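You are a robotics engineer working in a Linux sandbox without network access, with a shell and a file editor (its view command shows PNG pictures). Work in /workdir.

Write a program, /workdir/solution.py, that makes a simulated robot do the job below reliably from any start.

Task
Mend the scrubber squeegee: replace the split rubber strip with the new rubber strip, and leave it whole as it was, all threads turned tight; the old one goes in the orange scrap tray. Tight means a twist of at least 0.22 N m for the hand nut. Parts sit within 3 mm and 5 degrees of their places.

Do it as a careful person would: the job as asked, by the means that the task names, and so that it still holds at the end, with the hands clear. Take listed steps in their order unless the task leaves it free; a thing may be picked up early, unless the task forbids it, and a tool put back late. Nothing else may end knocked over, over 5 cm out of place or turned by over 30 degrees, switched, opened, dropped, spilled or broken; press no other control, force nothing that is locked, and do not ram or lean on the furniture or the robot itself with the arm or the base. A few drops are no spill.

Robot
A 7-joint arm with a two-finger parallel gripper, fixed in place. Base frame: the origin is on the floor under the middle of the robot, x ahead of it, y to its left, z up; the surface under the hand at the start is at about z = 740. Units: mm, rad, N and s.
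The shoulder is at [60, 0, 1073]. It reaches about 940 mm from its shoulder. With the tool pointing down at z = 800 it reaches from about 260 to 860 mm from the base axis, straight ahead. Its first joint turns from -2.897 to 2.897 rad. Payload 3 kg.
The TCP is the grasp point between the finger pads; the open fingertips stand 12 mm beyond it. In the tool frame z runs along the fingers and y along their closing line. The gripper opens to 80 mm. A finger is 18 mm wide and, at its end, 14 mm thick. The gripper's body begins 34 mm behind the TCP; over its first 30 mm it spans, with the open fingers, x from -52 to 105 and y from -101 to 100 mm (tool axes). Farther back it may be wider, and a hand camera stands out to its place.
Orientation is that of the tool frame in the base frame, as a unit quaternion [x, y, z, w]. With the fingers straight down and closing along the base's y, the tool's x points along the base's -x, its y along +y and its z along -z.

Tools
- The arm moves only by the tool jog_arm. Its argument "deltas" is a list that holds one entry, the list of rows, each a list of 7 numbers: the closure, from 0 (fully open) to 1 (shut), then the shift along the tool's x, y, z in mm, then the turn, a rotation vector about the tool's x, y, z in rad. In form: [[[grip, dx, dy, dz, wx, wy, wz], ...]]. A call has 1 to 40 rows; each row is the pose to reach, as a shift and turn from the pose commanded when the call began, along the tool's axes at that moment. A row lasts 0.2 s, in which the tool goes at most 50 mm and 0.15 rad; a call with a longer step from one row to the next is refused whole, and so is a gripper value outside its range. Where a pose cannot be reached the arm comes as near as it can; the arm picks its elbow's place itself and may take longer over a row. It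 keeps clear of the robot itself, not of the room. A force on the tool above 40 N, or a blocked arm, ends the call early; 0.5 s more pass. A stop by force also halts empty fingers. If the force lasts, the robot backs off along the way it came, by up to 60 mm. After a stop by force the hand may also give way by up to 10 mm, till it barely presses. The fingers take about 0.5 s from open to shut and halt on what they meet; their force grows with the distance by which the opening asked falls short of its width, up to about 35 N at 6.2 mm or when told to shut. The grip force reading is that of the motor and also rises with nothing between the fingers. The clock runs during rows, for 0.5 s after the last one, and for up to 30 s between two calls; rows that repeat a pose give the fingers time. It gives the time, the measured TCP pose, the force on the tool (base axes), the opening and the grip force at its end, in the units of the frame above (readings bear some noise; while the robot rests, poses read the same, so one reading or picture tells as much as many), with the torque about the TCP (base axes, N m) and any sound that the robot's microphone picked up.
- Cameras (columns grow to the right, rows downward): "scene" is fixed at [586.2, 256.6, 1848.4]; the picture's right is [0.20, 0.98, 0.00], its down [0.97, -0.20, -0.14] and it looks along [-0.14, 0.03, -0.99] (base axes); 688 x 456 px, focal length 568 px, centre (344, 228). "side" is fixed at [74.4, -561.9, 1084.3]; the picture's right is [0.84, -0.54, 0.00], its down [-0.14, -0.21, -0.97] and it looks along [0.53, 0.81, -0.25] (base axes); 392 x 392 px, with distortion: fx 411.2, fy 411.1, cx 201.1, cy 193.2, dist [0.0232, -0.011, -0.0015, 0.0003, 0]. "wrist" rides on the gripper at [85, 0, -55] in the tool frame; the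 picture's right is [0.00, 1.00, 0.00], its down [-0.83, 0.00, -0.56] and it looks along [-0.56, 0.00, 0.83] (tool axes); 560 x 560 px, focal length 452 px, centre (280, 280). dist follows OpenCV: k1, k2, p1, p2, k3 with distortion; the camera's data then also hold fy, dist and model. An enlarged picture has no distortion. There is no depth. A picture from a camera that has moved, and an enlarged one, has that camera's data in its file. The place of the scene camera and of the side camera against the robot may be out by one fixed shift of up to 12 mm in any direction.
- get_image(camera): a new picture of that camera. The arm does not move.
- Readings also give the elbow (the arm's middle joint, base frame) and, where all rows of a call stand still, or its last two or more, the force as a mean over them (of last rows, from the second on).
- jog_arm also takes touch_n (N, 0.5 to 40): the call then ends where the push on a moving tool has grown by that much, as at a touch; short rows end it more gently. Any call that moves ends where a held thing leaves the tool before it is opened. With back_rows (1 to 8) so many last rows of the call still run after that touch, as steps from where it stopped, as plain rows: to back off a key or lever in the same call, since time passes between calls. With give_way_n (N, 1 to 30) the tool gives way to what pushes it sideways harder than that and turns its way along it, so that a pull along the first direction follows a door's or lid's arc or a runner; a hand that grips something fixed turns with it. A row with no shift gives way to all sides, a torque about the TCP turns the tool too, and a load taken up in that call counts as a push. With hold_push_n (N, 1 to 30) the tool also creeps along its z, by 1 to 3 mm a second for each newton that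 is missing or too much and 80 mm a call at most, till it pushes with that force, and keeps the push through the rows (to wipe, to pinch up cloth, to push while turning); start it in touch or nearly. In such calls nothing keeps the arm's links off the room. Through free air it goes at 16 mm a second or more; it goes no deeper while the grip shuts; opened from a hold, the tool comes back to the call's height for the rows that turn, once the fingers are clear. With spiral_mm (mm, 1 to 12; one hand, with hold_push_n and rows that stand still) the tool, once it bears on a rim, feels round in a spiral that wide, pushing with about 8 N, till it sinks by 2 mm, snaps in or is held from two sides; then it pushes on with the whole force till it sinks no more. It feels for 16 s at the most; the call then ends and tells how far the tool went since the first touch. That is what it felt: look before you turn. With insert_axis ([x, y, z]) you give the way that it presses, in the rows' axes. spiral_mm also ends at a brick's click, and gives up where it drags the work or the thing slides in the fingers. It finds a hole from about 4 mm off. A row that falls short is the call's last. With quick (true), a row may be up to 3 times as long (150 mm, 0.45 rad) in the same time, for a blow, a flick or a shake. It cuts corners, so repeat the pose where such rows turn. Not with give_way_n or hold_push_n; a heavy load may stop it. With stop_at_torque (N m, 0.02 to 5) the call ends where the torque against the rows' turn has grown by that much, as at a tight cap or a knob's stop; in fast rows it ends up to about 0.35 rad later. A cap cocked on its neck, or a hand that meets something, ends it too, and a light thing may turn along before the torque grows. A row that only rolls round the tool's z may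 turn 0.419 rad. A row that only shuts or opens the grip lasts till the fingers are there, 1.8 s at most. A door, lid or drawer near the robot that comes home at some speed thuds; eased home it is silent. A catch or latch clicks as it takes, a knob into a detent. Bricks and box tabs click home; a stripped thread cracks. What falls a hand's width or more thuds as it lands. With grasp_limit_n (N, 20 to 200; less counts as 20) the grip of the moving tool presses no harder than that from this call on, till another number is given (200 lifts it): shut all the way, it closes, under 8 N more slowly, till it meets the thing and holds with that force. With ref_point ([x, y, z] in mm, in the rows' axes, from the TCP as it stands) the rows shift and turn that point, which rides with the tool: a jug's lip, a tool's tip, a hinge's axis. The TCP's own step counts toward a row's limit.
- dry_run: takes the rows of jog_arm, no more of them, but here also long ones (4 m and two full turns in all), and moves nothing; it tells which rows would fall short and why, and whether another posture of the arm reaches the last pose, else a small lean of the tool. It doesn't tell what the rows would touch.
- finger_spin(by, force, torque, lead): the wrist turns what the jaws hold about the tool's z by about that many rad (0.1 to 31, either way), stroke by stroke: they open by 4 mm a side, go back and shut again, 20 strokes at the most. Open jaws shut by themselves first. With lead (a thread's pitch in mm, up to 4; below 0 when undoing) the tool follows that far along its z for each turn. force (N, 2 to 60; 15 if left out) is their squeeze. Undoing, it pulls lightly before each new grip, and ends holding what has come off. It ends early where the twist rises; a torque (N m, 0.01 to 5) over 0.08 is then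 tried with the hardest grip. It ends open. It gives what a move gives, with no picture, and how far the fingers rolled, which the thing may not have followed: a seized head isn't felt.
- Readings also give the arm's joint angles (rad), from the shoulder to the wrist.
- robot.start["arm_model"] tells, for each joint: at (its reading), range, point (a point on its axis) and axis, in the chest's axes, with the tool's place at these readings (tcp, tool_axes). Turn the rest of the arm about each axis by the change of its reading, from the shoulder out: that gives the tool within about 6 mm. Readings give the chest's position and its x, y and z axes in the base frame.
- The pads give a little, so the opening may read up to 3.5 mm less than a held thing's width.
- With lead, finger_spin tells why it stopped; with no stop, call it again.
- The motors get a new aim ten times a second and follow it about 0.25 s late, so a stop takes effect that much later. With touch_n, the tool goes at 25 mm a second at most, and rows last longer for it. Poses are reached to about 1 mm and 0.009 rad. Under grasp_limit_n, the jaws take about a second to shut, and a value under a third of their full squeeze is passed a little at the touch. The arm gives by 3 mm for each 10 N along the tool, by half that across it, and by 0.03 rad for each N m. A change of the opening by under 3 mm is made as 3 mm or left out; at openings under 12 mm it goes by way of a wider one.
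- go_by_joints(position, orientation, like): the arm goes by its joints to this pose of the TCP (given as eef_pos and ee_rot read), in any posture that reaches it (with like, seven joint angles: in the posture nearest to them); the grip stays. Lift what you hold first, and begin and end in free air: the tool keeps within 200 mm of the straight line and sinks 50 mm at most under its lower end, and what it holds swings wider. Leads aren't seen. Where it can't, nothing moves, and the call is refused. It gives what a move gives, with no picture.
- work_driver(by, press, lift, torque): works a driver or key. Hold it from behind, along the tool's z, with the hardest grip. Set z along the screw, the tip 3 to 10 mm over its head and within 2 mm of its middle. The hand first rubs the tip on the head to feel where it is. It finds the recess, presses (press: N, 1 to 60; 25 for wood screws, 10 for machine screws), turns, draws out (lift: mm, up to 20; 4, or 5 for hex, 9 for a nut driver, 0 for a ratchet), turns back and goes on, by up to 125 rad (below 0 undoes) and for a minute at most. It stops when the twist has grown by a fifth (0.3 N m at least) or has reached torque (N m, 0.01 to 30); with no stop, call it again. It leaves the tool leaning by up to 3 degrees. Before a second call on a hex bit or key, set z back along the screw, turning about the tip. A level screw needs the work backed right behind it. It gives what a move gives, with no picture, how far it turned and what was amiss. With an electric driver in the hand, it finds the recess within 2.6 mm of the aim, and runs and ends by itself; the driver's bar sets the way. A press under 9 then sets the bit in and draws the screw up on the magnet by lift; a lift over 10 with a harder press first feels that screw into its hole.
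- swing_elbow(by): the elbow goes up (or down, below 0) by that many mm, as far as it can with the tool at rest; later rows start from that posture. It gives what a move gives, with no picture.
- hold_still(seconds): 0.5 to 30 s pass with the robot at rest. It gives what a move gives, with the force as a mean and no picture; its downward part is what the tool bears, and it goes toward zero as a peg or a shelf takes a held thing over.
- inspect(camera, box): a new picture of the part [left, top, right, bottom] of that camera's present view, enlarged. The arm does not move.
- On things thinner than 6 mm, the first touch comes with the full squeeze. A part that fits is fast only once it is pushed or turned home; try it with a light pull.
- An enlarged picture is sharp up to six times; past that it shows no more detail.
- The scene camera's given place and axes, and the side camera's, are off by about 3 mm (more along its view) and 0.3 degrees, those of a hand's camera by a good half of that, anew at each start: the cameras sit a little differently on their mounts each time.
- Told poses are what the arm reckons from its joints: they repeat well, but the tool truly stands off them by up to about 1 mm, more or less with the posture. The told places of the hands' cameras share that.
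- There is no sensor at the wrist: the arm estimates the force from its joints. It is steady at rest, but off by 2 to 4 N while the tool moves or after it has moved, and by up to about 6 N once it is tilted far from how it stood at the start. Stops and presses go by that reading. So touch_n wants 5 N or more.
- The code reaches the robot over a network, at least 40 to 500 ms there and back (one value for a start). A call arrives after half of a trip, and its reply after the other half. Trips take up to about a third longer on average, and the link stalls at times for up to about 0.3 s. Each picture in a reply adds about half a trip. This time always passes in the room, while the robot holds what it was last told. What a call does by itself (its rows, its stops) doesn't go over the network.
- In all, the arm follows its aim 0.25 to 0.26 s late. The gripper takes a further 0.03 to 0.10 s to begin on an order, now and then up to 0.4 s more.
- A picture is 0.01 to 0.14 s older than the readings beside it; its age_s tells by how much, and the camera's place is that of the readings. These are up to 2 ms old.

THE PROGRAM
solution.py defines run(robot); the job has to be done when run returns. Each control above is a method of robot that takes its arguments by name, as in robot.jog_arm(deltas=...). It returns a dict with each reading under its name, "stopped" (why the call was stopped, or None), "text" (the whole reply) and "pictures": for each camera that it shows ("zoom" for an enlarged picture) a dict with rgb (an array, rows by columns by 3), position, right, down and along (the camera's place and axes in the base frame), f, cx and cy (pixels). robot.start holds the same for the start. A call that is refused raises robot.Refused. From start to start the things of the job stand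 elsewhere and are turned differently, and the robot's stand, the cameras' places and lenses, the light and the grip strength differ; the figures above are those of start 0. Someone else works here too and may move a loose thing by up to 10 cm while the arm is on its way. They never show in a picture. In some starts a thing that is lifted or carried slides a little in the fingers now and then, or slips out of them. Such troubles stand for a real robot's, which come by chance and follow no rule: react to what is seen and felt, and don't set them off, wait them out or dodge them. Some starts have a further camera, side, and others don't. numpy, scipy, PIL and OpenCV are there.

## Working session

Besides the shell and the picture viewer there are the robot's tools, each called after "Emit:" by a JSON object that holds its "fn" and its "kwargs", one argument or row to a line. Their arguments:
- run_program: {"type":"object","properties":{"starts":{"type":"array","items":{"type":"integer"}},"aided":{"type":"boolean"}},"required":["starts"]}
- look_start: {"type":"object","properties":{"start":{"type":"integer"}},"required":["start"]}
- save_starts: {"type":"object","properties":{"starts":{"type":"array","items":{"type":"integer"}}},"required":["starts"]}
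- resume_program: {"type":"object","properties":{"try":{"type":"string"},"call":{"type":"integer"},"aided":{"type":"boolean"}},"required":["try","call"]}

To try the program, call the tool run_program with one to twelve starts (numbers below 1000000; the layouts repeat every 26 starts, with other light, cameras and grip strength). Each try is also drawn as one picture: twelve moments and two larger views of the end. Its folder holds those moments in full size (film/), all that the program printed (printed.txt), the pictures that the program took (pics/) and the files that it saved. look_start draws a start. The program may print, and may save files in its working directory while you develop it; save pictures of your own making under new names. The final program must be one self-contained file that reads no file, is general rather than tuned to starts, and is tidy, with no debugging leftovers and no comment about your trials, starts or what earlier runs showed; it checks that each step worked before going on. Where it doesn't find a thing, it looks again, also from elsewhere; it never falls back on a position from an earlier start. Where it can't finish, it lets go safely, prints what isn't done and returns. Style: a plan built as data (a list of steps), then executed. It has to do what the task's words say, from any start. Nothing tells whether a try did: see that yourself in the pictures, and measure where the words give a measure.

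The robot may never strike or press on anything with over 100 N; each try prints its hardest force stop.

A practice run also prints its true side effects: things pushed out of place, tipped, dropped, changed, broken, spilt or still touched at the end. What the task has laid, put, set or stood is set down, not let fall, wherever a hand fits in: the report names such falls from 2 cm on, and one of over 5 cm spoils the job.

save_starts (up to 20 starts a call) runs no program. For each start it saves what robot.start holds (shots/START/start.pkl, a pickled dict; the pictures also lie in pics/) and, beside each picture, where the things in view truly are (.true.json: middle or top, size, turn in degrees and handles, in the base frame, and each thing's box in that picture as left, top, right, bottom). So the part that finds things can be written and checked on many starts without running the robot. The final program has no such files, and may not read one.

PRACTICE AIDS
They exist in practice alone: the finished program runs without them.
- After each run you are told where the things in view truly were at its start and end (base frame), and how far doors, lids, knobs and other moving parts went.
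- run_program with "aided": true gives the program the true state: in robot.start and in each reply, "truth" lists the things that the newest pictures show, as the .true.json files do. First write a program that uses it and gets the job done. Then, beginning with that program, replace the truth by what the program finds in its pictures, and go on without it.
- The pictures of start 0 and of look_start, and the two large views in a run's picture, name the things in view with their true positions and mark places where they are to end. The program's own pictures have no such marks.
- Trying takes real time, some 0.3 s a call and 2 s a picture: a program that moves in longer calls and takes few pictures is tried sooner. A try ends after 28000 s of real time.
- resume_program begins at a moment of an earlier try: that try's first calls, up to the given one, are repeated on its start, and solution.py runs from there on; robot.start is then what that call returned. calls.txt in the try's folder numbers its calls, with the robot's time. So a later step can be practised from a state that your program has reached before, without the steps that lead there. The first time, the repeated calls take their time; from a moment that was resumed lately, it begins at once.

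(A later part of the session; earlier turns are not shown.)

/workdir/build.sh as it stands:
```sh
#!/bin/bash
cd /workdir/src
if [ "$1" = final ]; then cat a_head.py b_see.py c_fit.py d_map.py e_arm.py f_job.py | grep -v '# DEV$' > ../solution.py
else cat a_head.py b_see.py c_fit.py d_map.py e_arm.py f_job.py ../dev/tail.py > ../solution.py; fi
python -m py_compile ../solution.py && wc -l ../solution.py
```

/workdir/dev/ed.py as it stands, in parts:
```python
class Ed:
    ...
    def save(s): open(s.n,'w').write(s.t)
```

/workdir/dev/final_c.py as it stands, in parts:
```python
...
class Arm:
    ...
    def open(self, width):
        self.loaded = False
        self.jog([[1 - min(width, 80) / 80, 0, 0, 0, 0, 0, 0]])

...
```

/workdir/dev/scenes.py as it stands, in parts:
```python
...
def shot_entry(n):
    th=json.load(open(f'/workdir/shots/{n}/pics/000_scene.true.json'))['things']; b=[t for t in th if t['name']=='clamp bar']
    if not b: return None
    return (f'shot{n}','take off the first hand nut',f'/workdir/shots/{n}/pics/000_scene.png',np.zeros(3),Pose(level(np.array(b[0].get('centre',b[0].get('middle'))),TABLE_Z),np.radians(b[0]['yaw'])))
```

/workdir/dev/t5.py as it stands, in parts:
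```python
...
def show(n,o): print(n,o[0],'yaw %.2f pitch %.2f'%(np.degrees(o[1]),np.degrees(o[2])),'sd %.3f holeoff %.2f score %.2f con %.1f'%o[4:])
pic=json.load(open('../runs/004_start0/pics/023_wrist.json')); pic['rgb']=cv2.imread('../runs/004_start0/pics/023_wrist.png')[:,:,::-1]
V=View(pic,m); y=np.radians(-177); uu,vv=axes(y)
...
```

Emit:
{"fn": "run_program", "kwargs": {
  "starts": [712,713,714,715,716,717,718,719,720,721,722,723]
}}

```text
start 712: the program ran to its end; ended at 952 s after 576 calls; force stops 0; side effects: none; picture: runs/103_start712/film.png
truly, at the start (base frame, mm): scrubber squeegee middle [213.0, 650.0, 771.0], turned -52.0 degrees; new rubber strip middle [20.0, 781.0, 756.0], turned -147.0 degrees; clamp bar middle [202.0, 641.0, 786.0], turned -52.0 degrees; hand nut middle [141.0, 720.0, 799.0], turned -52.0 degrees; hand nut middle [264.0, 563.0, 799.0], turned -52.0 degrees; split rubber strip middle [196.0, 637.0, 778.0], turned -52.0 degrees; orange scrap tray top [507.0, 291.0, 744.0], turned -37.0 degrees; scrap tray middle [507.0, 291.0, 755.0], turned -37.0 degrees
truly, at the end (base frame, mm): scrubber squeegee middle [211.0, 652.0, 771.0], turned -52.0 degrees; new rubber strip middle [193.0, 640.0, 778.0], turned -52.0 degrees; clamp bar middle [200.0, 644.0, 786.0], turned -52.0 degrees; hand nut middle [138.0, 723.0, 799.0], turned 118.0 degrees; hand nut middle [261.0, 565.0, 799.0], turned 110.0 degrees; split rubber strip middle [506.0, 292.0, 746.0], turned -127.0 degrees; orange scrap tray top [507.0, 291.0, 744.0], turned -37.0 degrees
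The first hand nut is tight at 0.38 N m.
The second hand nut is tight at 0.30 N m.
The squeegee is mended.

start 713: the program ran to its end; ended at 1166 s after 603 calls; force stops 1, the hardest at 40 N; side effects: none; picture: runs/103_start713/film.png
truly, at the start (base frame, mm): scrubber squeegee middle [461.0, 211.0, 771.0], turned -107.0 degrees; new rubber strip middle [537.0, 512.0, 756.0], turned 163.0 degrees; clamp bar middle [448.0, 215.0, 786.0], turned -107.0 degrees; hand nut middle [477.0, 311.0, 799.0], turned -107.0 degrees; hand nut middle [419.0, 120.0, 799.0], turned -107.0 degrees; split rubber strip middle [441.0, 217.0, 778.0], turned -107.0 degrees; orange scrap tray top [487.0, -124.0, 744.0], turned -79.0 degrees; strip rest middle [537.0, 512.0, 747.0], turned 163.0 degrees
truly, at the end (base frame, mm): scrubber squeegee middle [459.0, 217.0, 771.0], turned -107.0 degrees; new rubber strip middle [438.0, 224.0, 778.0], turned -107.0 degrees; clamp bar middle [446.0, 222.0, 786.0], turned -107.0 degrees; hand nut middle [475.0, 317.0, 799.0], turned 71.0 degrees; hand nut middle [416.0, 126.0, 799.0], turned -122.0 degrees; split rubber strip middle [487.0, -121.0, 746.0], turned -166.0 degrees; orange scrap tray top [487.0, -124.0, 744.0], turned -79.0 degrees
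take off the first hand nut: stopped in row 1: the force on the tool passed its limit at 40 N (the readings are from after the stop); the commanded pose is now the measured one
The first hand nut is tight at 0.33 N m.
The second hand nut is tight at 0.34 N m.
The squeegee is mended.

start 714: the program ran to its end; ended at 1172 s after 586 calls; force stops 0; side effects: none; picture: runs/103_start714/film.png
truly, at the start (base frame, mm): scrubber squeegee middle [492.0, 263.0, 771.0], turned -82.0 degrees; new rubber strip middle [435.0, 568.0, 756.0], turned -172.0 degrees; clamp bar middle [478.0, 261.0, 786.0], turned -82.0 degrees; hand nut middle [464.0, 360.0, 799.0], turned -82.0 degrees; hand nut middle [492.0, 162.0, 799.0], turned -82.0 degrees; split rubber strip middle [471.0, 260.0, 778.0], turned -82.0 degrees; orange scrap tray top [513.0, -10.0, 744.0], turned -92.0 degrees; strip rest middle [435.0, 568.0, 747.0], turned -172.0 degrees; squeegee leaflet middle [750.0, 397.0, 873.0], turned -89.0 degrees
truly, at the end (base frame, mm): scrubber squeegee middle [487.0, 261.0, 771.0], turned -84.0 degrees; new rubber strip middle [466.0, 258.0, 778.0], turned -83.0 degrees; clamp bar middle [474.0, 259.0, 786.0], turned -84.0 degrees; hand nut middle [462.0, 359.0, 799.0], turned -91.0 degrees; hand nut middle [485.0, 160.0, 799.0], turned -75.0 degrees; split rubber strip middle [514.0, -10.0, 746.0], turned 178.0 degrees; orange scrap tray top [513.0, -10.0, 744.0], turned -92.0 degrees; scrap tray middle [513.0, -10.0, 755.0], turned -92.0 degrees
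screw the first hand nut on tight: the nut is not where it should be
The first hand nut is tight at 0.35 N m.
The second hand nut is tight at 0.40 N m.
The squeegee is mended.

start 715: the program ran to its end; ended at 1076 s after 575 calls; force stops 0; side effects: none; picture: runs/103_start715/film.png
truly, at the start (base frame, mm): scrubber squeegee middle [342.0, 543.0, 771.0], turned -41.0 degrees; new rubber strip middle [100.0, 737.0, 756.0], turned -131.0 degrees; clamp bar middle [333.0, 532.0, 786.0], turned -41.0 degrees; hand nut middle [258.0, 598.0, 799.0], turned -41.0 degrees; hand nut middle [408.0, 467.0, 799.0], turned -41.0 degrees; split rubber strip middle [328.0, 527.0, 778.0], turned -41.0 degrees; orange scrap tray top [548.0, 334.0, 744.0], turned -36.0 degrees
truly, at the end (base frame, mm): scrubber squeegee middle [341.0, 538.0, 771.0], turned -42.0 degrees; new rubber strip middle [327.0, 522.0, 778.0], turned -42.0 degrees; clamp bar middle [332.0, 527.0, 786.0], turned -41.0 degrees; hand nut middle [257.0, 594.0, 799.0], turned 111.0 degrees; hand nut middle [407.0, 461.0, 799.0], turned -47.0 degrees; split rubber strip middle [547.0, 334.0, 746.0], turned -125.0 degrees; orange scrap tray top [548.0, 334.0, 744.0], turned -36.0 degrees
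The first hand nut is tight at 0.32 N m.
The second hand nut is tight at 0.30 N m.
The squeegee is mended.

start 716: the program ran to its end; ended at 1014 s after 604 calls; force stops 0; side effects: none; picture: runs/103_start716/film.png
truly, at the start (base frame, mm): scrubber squeegee middle [343.0, 558.0, 771.0], turned -29.0 degrees; new rubber strip middle [64.0, 694.0, 756.0], turned -119.0 degrees; clamp bar middle [336.0, 546.0, 786.0], turned -29.0 degrees; hand nut middle [248.0, 593.0, 799.0], turned -29.0 degrees; hand nut middle [424.0, 498.0, 799.0], turned -29.0 degrees; split rubber strip middle [332.0, 539.0, 778.0], turned -29.0 degrees; orange scrap tray top [577.0, 341.0, 744.0], turned -39.0 degrees; strip rest middle [64.0, 694.0, 747.0], turned -119.0 degrees
truly, at the end (base frame, mm): scrubber squeegee middle [337.0, 558.0, 771.0], turned -30.0 degrees; new rubber strip middle [326.0, 540.0, 778.0], turned -30.0 degrees; clamp bar middle [330.0, 547.0, 786.0], turned -29.0 degrees; hand nut middle [244.0, 596.0, 799.0], turned -175.0 degrees; hand nut middle [417.0, 496.0, 799.0], turned -48.0 degrees; split rubber strip middle [578.0, 340.0, 746.0], turned -130.0 degrees; orange scrap tray top [577.0, 341.0, 744.0], turned -39.0 degrees
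lay the clamp bar on the studs: the edges of the clamp bar are not where they should be
The first hand nut is tight at 0.30 N m.
The second hand nut is tight at 0.35 N m.
The squeegee is mended.

start 717: the program ran to its end; ended at 940 s after 579 calls; force stops 0; side effects: none; picture: runs/103_start717/film.png
truly, at the start (base frame, mm): scrubber squeegee middle [206.0, 555.0, 771.0], turned -54.0 degrees; new rubber strip middle [64.0, 717.0, 756.0], turned -147.0 degrees; clamp bar middle [195.0, 546.0, 786.0], turned -54.0 degrees; hand nut middle [136.0, 627.0, 799.0], turned -54.0 degrees; hand nut middle [254.0, 466.0, 799.0], turned -54.0 degrees; split rubber strip middle [189.0, 542.0, 778.0], turned -54.0 degrees; orange scrap tray top [366.0, 344.0, 744.0], turned -45.0 degrees; scrap tray middle [366.0, 344.0, 755.0], turned -45.0 degrees; squeegee leaflet middle [394.0, 775.0, 873.0], turned -45.0 degrees
truly, at the end (base frame, mm): scrubber squeegee middle [206.0, 548.0, 771.0], turned -55.0 degrees; new rubber strip middle [188.0, 535.0, 778.0], turned -55.0 degrees; clamp bar middle [194.0, 539.0, 786.0], turned -55.0 degrees; hand nut middle [137.0, 621.0, 799.0], turned 117.0 degrees; hand nut middle [252.0, 458.0, 799.0], turned -79.0 degrees; split rubber strip middle [367.0, 345.0, 746.0], turned -134.0 degrees; orange scrap tray top [366.0, 344.0, 744.0], turned -45.0 degrees
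The first hand nut is tight at 0.32 N m.
The second hand nut is tight at 0.44 N m.
The squeegee is mended.

start 718: the program ran to its end; ended at 1101 s after 628 calls; force stops 0; side effects: none; picture: runs/103_start718/film.png
truly, at the start (base frame, mm): scrubber squeegee middle [583.0, 209.0, 771.0], turned -97.0 degrees; new rubber strip middle [609.0, 518.0, 756.0], turned 173.0 degrees; clamp bar middle [569.0, 211.0, 786.0], turned -97.0 degrees; hand nut middle [582.0, 310.0, 799.0], turned -97.0 degrees; hand nut middle [556.0, 112.0, 799.0], turned -97.0 degrees; split rubber strip middle [561.0, 212.0, 778.0], turned -97.0 degrees; orange scrap tray top [617.0, -160.0, 744.0], turned -95.0 degrees; scrap tray middle [617.0, -160.0, 755.0], turned -95.0 degrees
truly, at the end (base frame, mm): scrubber squeegee middle [584.0, 211.0, 771.0], turned -99.0 degrees; new rubber strip middle [562.0, 214.0, 778.0], turned -99.0 degrees; clamp bar middle [571.0, 213.0, 786.0], turned -99.0 degrees; hand nut middle [585.0, 312.0, 799.0], turned 65.0 degrees; hand nut middle [554.0, 114.0, 799.0], turned -134.0 degrees; split rubber strip middle [617.0, -159.0, 746.0], turned 175.0 degrees; orange scrap tray top [617.0, -161.0, 744.0], turned -95.0 degrees; scrap tray middle [617.0, -161.0, 755.0], turned -95.0 degrees
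put the split strip in the scrap tray: the part slipped out of the fingers
put the split strip in the scrap tray: the split strip does not come free
The first hand nut is tight at 0.36 N m.
screw the second hand nut on tight: the nut is not where it should be
The second hand nut is tight at 0.37 N m.
The squeegee is mended.

start 719: the program ran to its end; ended at 1006 s after 576 calls; force stops 0; side effects: none; picture: runs/103_start719/film.png
truly, at the start (base frame, mm): scrubber squeegee middle [559.0, -135.0, 771.0], turned -152.0 degrees; new rubber strip middle [825.0, 24.0, 756.0], turned 118.0 degrees; clamp bar middle [553.0, -123.0, 786.0], turned -152.0 degrees; hand nut middle [641.0, -75.0, 799.0], turned -152.0 degrees; hand nut middle [465.0, -170.0, 799.0], turned -152.0 degrees; split rubber strip middle [549.0, -116.0, 778.0], turned -152.0 degrees; orange scrap tray top [343.0, -397.0, 744.0], turned -131.0 degrees
truly, at the end (base frame, mm): scrubber squeegee middle [561.0, -130.0, 771.0], turned -153.0 degrees; new rubber strip middle [551.0, -111.0, 778.0], turned -152.0 degrees; clamp bar middle [555.0, -117.0, 786.0], turned -152.0 degrees; hand nut middle [643.0, -72.0, 799.0], turned 27.0 degrees; hand nut middle [466.0, -164.0, 799.0], turned -169.0 degrees; split rubber strip middle [344.0, -395.0, 746.0], turned 139.0 degrees; orange scrap tray top [343.0, -397.0, 744.0], turned -131.0 degrees
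The first hand nut is tight at 0.36 N m.
The second hand nut is tight at 0.32 N m.
The squeegee is mended.

start 720: the program ran to its end; ended at 985 s after 568 calls; force stops 0; side effects: none; picture: runs/103_start720/film.png
truly, at the start (base frame, mm): scrubber squeegee middle [530.0, -235.0, 771.0], turned -136.0 degrees; new rubber strip middle [743.0, -9.0, 756.0], turned 134.0 degrees; clamp bar middle [520.0, -225.0, 786.0], turned -136.0 degrees; hand nut middle [592.0, -155.0, 799.0], turned -136.0 degrees; hand nut middle [448.0, -294.0, 799.0], turned -136.0 degrees; split rubber strip middle [515.0, -219.0, 778.0], turned -136.0 degrees; orange scrap tray top [281.0, -441.0, 744.0], turned -125.0 degrees; strip rest middle [743.0, -9.0, 747.0], turned 134.0 degrees
truly, at the end (base frame, mm): scrubber squeegee middle [527.0, -236.0, 771.0], turned -136.0 degrees; new rubber strip middle [512.0, -221.0, 778.0], turned -136.0 degrees; clamp bar middle [517.0, -226.0, 786.0], turned -136.0 degrees; hand nut middle [589.0, -157.0, 799.0], turned -163.0 degrees; hand nut middle [445.0, -295.0, 799.0], turned 42.0 degrees; split rubber strip middle [281.0, -441.0, 746.0], turned 145.0 degrees; orange scrap tray top [281.0, -441.0, 744.0], turned -125.0 degrees; scrap tray middle [281.0, -441.0, 755.0], turned -125.0 degrees
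The first hand nut is tight at 0.32 N m.
The second hand nut is tight at 0.32 N m.
The squeegee is mended.

start 721: the program ran to its end; ended at 929 s after 569 calls; force stops 0; side effects: none; picture: runs/103_start721/film.png
truly, at the start (base frame, mm): scrubber squeegee middle [601.0, 329.0, 771.0], turned -95.0 degrees; new rubber strip middle [605.0, 547.0, 756.0], turned 168.0 degrees; clamp bar middle [588.0, 331.0, 786.0], turned -95.0 degrees; hand nut middle [597.0, 430.0, 799.0], turned -95.0 degrees; hand nut middle [578.0, 231.0, 799.0], turned -95.0 degrees; split rubber strip middle [580.0, 332.0, 778.0], turned -95.0 degrees; orange scrap tray top [529.0, -169.0, 744.0], turned -88.0 degrees
truly, at the end (base frame, mm): scrubber squeegee middle [599.0, 333.0, 771.0], turned -96.0 degrees; new rubber strip middle [578.0, 336.0, 778.0], turned -95.0 degrees; clamp bar middle [586.0, 336.0, 786.0], turned -95.0 degrees; hand nut middle [595.0, 434.0, 799.0], turned 78.0 degrees; hand nut middle [575.0, 235.0, 799.0], turned -116.0 degrees; split rubber strip middle [529.0, -166.0, 746.0], turned -178.0 degrees; orange scrap tray top [529.0, -169.0, 744.0], turned -88.0 degrees
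The first hand nut is tight at 0.32 N m.
The second hand nut is tight at 0.37 N m.
The squeegee is mended.

start 722: the program ran to its end; ended at 1055 s after 562 calls; force stops 0; side effects: none; picture: runs/103_start722/film.png
truly, at the start (base frame, mm): scrubber squeegee middle [520.0, -144.0, 771.0], turned -143.0 degrees; new rubber strip middle [837.0, 69.0, 756.0], turned 127.0 degrees; clamp bar middle [512.0, -133.0, 786.0], turned -143.0 degrees; hand nut middle [592.0, -73.0, 799.0], turned -143.0 degrees; hand nut middle [432.0, -193.0, 799.0], turned -143.0 degrees; split rubber strip middle [507.0, -127.0, 778.0], turned -143.0 degrees; orange scrap tray top [422.0, -498.0, 744.0], turned -126.0 degrees
truly, at the end (base frame, mm): scrubber squeegee middle [517.0, -145.0, 771.0], turned -143.0 degrees; new rubber strip middle [504.0, -128.0, 778.0], turned -142.0 degrees; clamp bar middle [508.0, -135.0, 786.0], turned -142.0 degrees; hand nut middle [588.0, -73.0, 799.0], turned 37.0 degrees; hand nut middle [429.0, -195.0, 799.0], turned 22.0 degrees; split rubber strip middle [424.0, -497.0, 746.0], turned 144.0 degrees; orange scrap tray top [422.0, -498.0, 744.0], turned -126.0 degrees
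The first hand nut is tight at 0.33 N m.
The second hand nut is tight at 0.36 N m.
The squeegee is mended.

start 723: the program ran to its end; ended at 986 s after 557 calls; force stops 0; side effects: none; picture: runs/103_start723/film.png
truly, at the start (base frame, mm): scrubber squeegee middle [516.0, 241.0, 771.0], turned -98.0 degrees; new rubber strip middle [547.0, 550.0, 756.0], turned 172.0 degrees; clamp bar middle [502.0, 243.0, 786.0], turned -98.0 degrees; hand nut middle [516.0, 342.0, 799.0], turned -98.0 degrees; hand nut middle [488.0, 144.0, 799.0], turned -98.0 degrees; split rubber strip middle [495.0, 244.0, 778.0], turned -98.0 degrees; orange scrap tray top [570.0, -147.0, 744.0], turned -82.0 degrees; squeegee leaflet middle [752.0, 178.0, 873.0], turned -96.0 degrees; scrap tray middle [570.0, -147.0, 755.0], turned -82.0 degrees
truly, at the end (base frame, mm): scrubber squeegee middle [510.0, 246.0, 771.0], turned -100.0 degrees; new rubber strip middle [489.0, 250.0, 778.0], turned -100.0 degrees; clamp bar middle [497.0, 247.0, 786.0], turned -100.0 degrees; hand nut middle [514.0, 346.0, 799.0], turned -111.0 degrees; hand nut middle [479.0, 150.0, 799.0], turned 58.0 degrees; split rubber strip middle [571.0, -146.0, 746.0], turned -172.0 degrees; orange scrap tray top [571.0, -147.0, 744.0], turned -82.0 degrees
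The first hand nut is tight at 0.35 N m.
The second hand nut is tight at 0.34 N m.
The squeegee is mended.
```

```bash
cd /workdir && for r in 102_start711 103_start714 103_start718; do echo $r; grep -n go_by_joints runs/$r/calls.txt | awk '{printf "%s(%s) ", $1, $2}' | sed 's/[0-9]*://g'; echo; ls runs/$r/pics | grep png | tr '\n' ' ' | sed 's/_wrist.png/w/g; s/_scene.png/S/g'; echo; done; cat dev/res.sh; cat dev/tail.py | head -60
```

```text
102_start711
1(3.9) 3(9.9) 29(48.6) 30(51.3) 32(53.0) 34(57.2) 87(180.8) 88(184.5) 90(188.3) 146(314.2) 147(316.6) 149(320.1) 170(357.5) 171(360.1) 173(363.9) 203(416.2) 204(420.6) 206(425.0) 243(480.1) 244(483.1) 246(486.9) 282(538.2) 283(541.2) 285(545.6) 291(554.5) 292(558.3) 294(563.1) 448(795.3) 449(798.6) 451(801.6) 593(1012.2) 594(1014.9) 
000S 000_side.png 000w 002S 006w 008w 011w 013w 016w 018w 020w 023w 025w 028w 030w 033w 038S 040S 044w 046w 079w 082w 096w 098w 103w 113S 117w 120w 151w 153w 165w 169w 172w 181S 185w 187w 194w 198w 207S 211w 213w 220w 225w 229w 238w 242S 246w 249w 256w 259w 261w 263w 265w 267w 269w 271w 273w 280w 284S 287w 290w 296w 300w 302w 304w 306w 308w 310w 312w 314w 320w 325S 328w 330w 334S 337w 339w 341w 343w 345w 347w 355w 357w 361w 363w 365w 367w 370w 394w 396w 491w 493w 497S 501w 503w 508w 510w 513w 515w 517w 520w 544w 546w 640w 642w 646S 
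103_start714
1(3.3) 3(9.6) 29(57.3) 30(60.7) 32(63.1) 34(67.4) 88(204.6) 89(207.2) 91(211.9) 148(360.3) 149(363.8) 151(368.8) 171(410.5) 172(413.9) 174(419.1) 203(478.3) 204(480.5) 206(485.8) 239(548.0) 240(551.2) 242(555.5) 274(612.1) 275(615.3) 277(619.0) 284(632.0) 285(634.6) 287(639.0) 438(905.3) 439(908.2) 441(912.8) 584(1168.0) 585(1171.5) 
000S 000_side.png 000w 002S 006w 009w 011w 014w 017w 019w 022w 024w 027w 030w 032w 035w 041S 043S 047w 049w 085w 087w 101w 104w 107w 117S 121w 124w 155w 157w 169w 173w 178w 187S 190w 192w 199w 203w 212S 215w 217w 224w 229w 233w 242w 246S 250w 253w 260w 263w 265w 267w 269w 271w 273w 280w 284S 287w 290w 296w 300w 302w 304w 306w 308w 310w 316w 321S 325w 327w 331S 335w 337w 339w 341w 343w 345w 353w 355w 359w 361w 363w 365w 389w 391w 485w 487w 491S 495w 497w 504w 506w 510w 512w 514w 517w 520w 543w 545w 635w 637w 641S 
103_start718
1(1.7) 3(7.4) 29(47.9) 30(50.5) 32(52.3) 34(56.1) 87(182.8) 88(184.6) 90(188.4) 147(325.2) 148(328.1) 150(331.8) 171(370.8) 172(373.4) 174(377.3) 190(405.6) 191(407.9) 193(411.1) 209(440.4) 210(442.7) 212(445.8) 242(497.5) 243(498.7) 245(502.9) 280(558.5) 281(560.7) 283(563.9) 313(611.2) 314(613.5) 316(616.4) 461(842.5) 462(844.6) 464(848.2) 471(860.3) 472(863.2) 474(867.0) 626(1098.1) 627(1100.7) 
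000S 000_side.png 000w 002S 006w 008w 011w 013w 016w 018w 020w 023w 025w 028w 030w 033w 038S 040S 044w 046w 081w 084w 098w 100w 105w 114S 118w 121w 154w 157w 169w 171w 175w 184S 188w 190w 197w 201w 210S 214w 216w 223w 230S 233w 235w 237w 250S 253w 255w 257w 259w 266w 271w 273w 281w 285S 289w 292w 298w 302w 304w 306w 308w 310w 312w 314w 321w 325S 328w 331w 337w 340w 342w 345w 347w 349w 355w 359S 363w 365w 370w 372w 376w 379w 381w 383w 386w 409w 412w 506w 508w 513S 517w 519w 523S 527w 529w 531w 533w 535w 537w 542w 544w 547w 549w 551w 554w 557w 580w 582w 676w 678w 682S 
#!/bin/bash
# res.sh RUN call [stop-at-step]: build a solution that resumes from the saved state
cd /workdir; ./build.sh >/dev/null
python - "$1" "$2" "$3" <<'P'
import sys
run,n,stop=sys.argv[1:]
L=[eval(l) for l in open(f'/workdir/runs/{run}/states.txt')]
s=[x for x in L if x['n']==int(n)]
if not s: print([(x['n'],x['step'][:22]) for x in L]); sys.exit()
t=open('/workdir/solution.py').read().replace('RESUME = None','RESUME = '+repr(s[-1])).replace('STOP_AT = None','STOP_AT = '+repr(stop or None))
open('/workdir/solution.py','w').write(t); print('resume',run,n,s[-1]['step'])
P


# DEV tail
import traceback, builtins
np.set_printoptions(precision=2, suppress=True, linewidth=220)
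_S = dict(n=0, t=0.0, seen={}, job=None)
_file = open('log.txt', 'w')
def _fmt(a):
    if isinstance(a, (float, np.floating)): return '%.2f' % a
    if isinstance(a, (list, np.ndarray)): return ' '.join(str(np.array(a)).split())
    return str(a)
def log(*a, end='\n'):
    _file.write(('[%d p%d] ' % (_S['n'], _S.get('p', 0)) if end == '\n' else '') + ' '.join(map(_fmt, a)) + end); _file.flush()
def log_trouble():
    tb = traceback.format_exc().strip().split('\n')
    log('TROUBLE', tb[-1][:200], '<', ' '.join(l.split(', in ')[-1] for l in tb if l.strip().startswith('File')), 'match', np.array(getattr(match, 'last', 0)))
class _Proxy:
    def __init__(self, robot): self._r = robot; self.start = robot.start; self.Refused = robot.Refused; RESUME and self._pic()
    def _pic(self): self.start = dict(self.start, pictures=self._r.get_image(camera='scene')['pictures']); RESUME['n'] += 1
    def __getattr__(self, name):
        def call(**kw):
            job = _S['job']; inject = False
            if INJECT and name == 'jog_arm' and job and job.hold and job.arm.loaded and 'hold_push_n' not in kw and _S.get('drops', 0) < MAXDROPS:
                rows = kw['deltas'][0]; thing = job.hold.thing; rng = _S['rng']
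                if _S.get('lift') is not thing:
                    _S['lift'] = thing; far = FAR[thing.name.split()[-1]]
                    _S['left'] = (rng.uniform(20, 45) if rng.random() < 0.3 else rng.uniform(45, far)) if rng.random() < INJECT.get(thing.name.split()[-1], 0) else 1e9
                way = np.cumsum(np.linalg.norm(np.diff(np.vstack([np.zeros(3), np.array(rows)[:, 1:4]]), axis=0), axis=1))
                if _S['left'] <= way[-1]:
                    k = int(np.argmax(way >= _S['left'])); w = job.arm.width; inject = True; _S['drops'] = _S.get('drops', 0) + 1
                    tail = (rows + rows[-1:] * 3)[k:k + 2]
                    kw = dict(deltas=[(rows[:k] + [[1 - (w + 14) / 80] + r[1:] for r in tail + tail[-1:] * 2] + [[1] + tail[-1][1:]] * 4)[-40:]])
                _S['left'] -= way[-1]
            if job and not job.hold: _S['lift'] = None
            r = getattr(self._r, name)(**kw); _S['n'] += 1; _S['t'] = r.get('clock', _S['t'])
            if inject: r['stopped'] = 'INJECT'
            if r.get('stopped') and 'as much as was asked' not in r['stopped']: log('STOP', r['stopped'][:200], r.get('eef_pos'), r.get('contact_force'))
            for k in r:
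                if k.startswith('out of reach') or 'sound' in k or 'heard' in k: log('KEY', k[:150], str(r[k])[:150])
            if 'pictures' in r and r['pictures']: _S['p'] = _S.get('p', 0) + 1
            if 'elbow' in r:
                e = (np.array(r['elbow']) - SHOULDER) @ frame(bearing(np.array(r['eef_pos']) - SHOULDER))
                if abs(e[1]) > _S.get('e', 30) + 25: _S['e'] = abs(e[1]); log('    elbow', e, np.array(r['joint angles']))
            job = _S['job']; held = job.hold.thing.name.split()[-1] if job and job.hold else None
            names = {}
            for t in r.get('truth') or []:
                names.setdefault(t['name'], []).append(np.r_[t.get('centre', t.get('top')), t['yaw'], t.get('tilt', 0)])
            for nm, ps in names.items():
                old = _S['seen'].setdefault(nm, [])
                for p in ps:
                    if held and job.arm.loaded and held in nm and np.linalg.norm(p[:2] - r.get('eef_pos', job.arm.at)[:2]) < (60 if held == 'nut' else 400) and job.hold.thing.name.split()[0] in nm + ' first second':
                        if 'eef_pos' in r:
                            R = Rotation.from_quat(r['ee_rot']).as_matrix(); q = np.r_[(p[:3] - r['eef_pos']) @ R, p[4]]
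                            if _S.get('q') is None or _S['q'][0] != nm or np.abs(q - _S['q'][1]).max() > 2.2: log('    T in hand', nm, q); _S['q'] = (nm, q)
                        continue
                    d = [np.linalg.norm(p[:3] - o[:3]) + (0 if 'nut' in nm else 2 * abs((p[3] - o[3] + 90) % 180 - 90)) + abs(p[4] - o[4]) for o in old]
                    if not d or min(d) > 4.5:
                        (log('    T', nm, p) if old and not ('nut' in nm and 800 < p[2] < 806) else None); old.append(p)
                        if 'nut' not in nm: del old[:-1]
            return r
```

View /workdir/runs/103_start718/film.png

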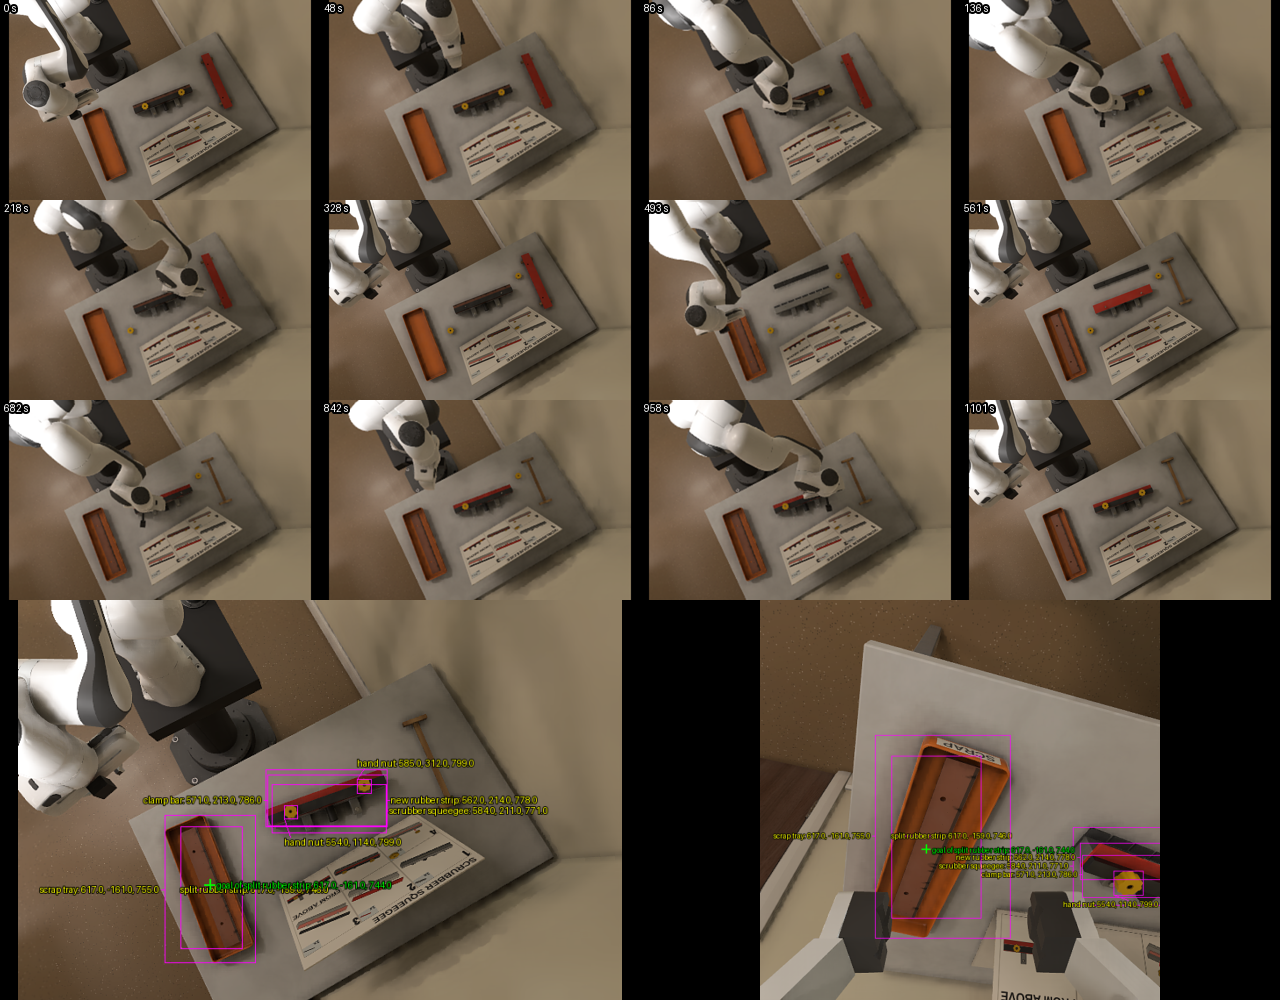

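```bash
cd /workdir && python - <<'E'
from PIL import Image
sets=[('102_start711',[328,330,339]),('103_start714',[325,327,337]),('103_start718',[517,519,529])]
im=Image.new('RGB',(3*400,3*400))
for r,(run,ps) in enumerate(sets):
    for c,p in enumerate(ps):
        im.paste(Image.open(f'runs/{run}/pics/{p:03d}_wrist.png').resize((400,400)),(c*400,r*400))
im.save('view/nutretry.png')
E
```

```text
(no output)
```

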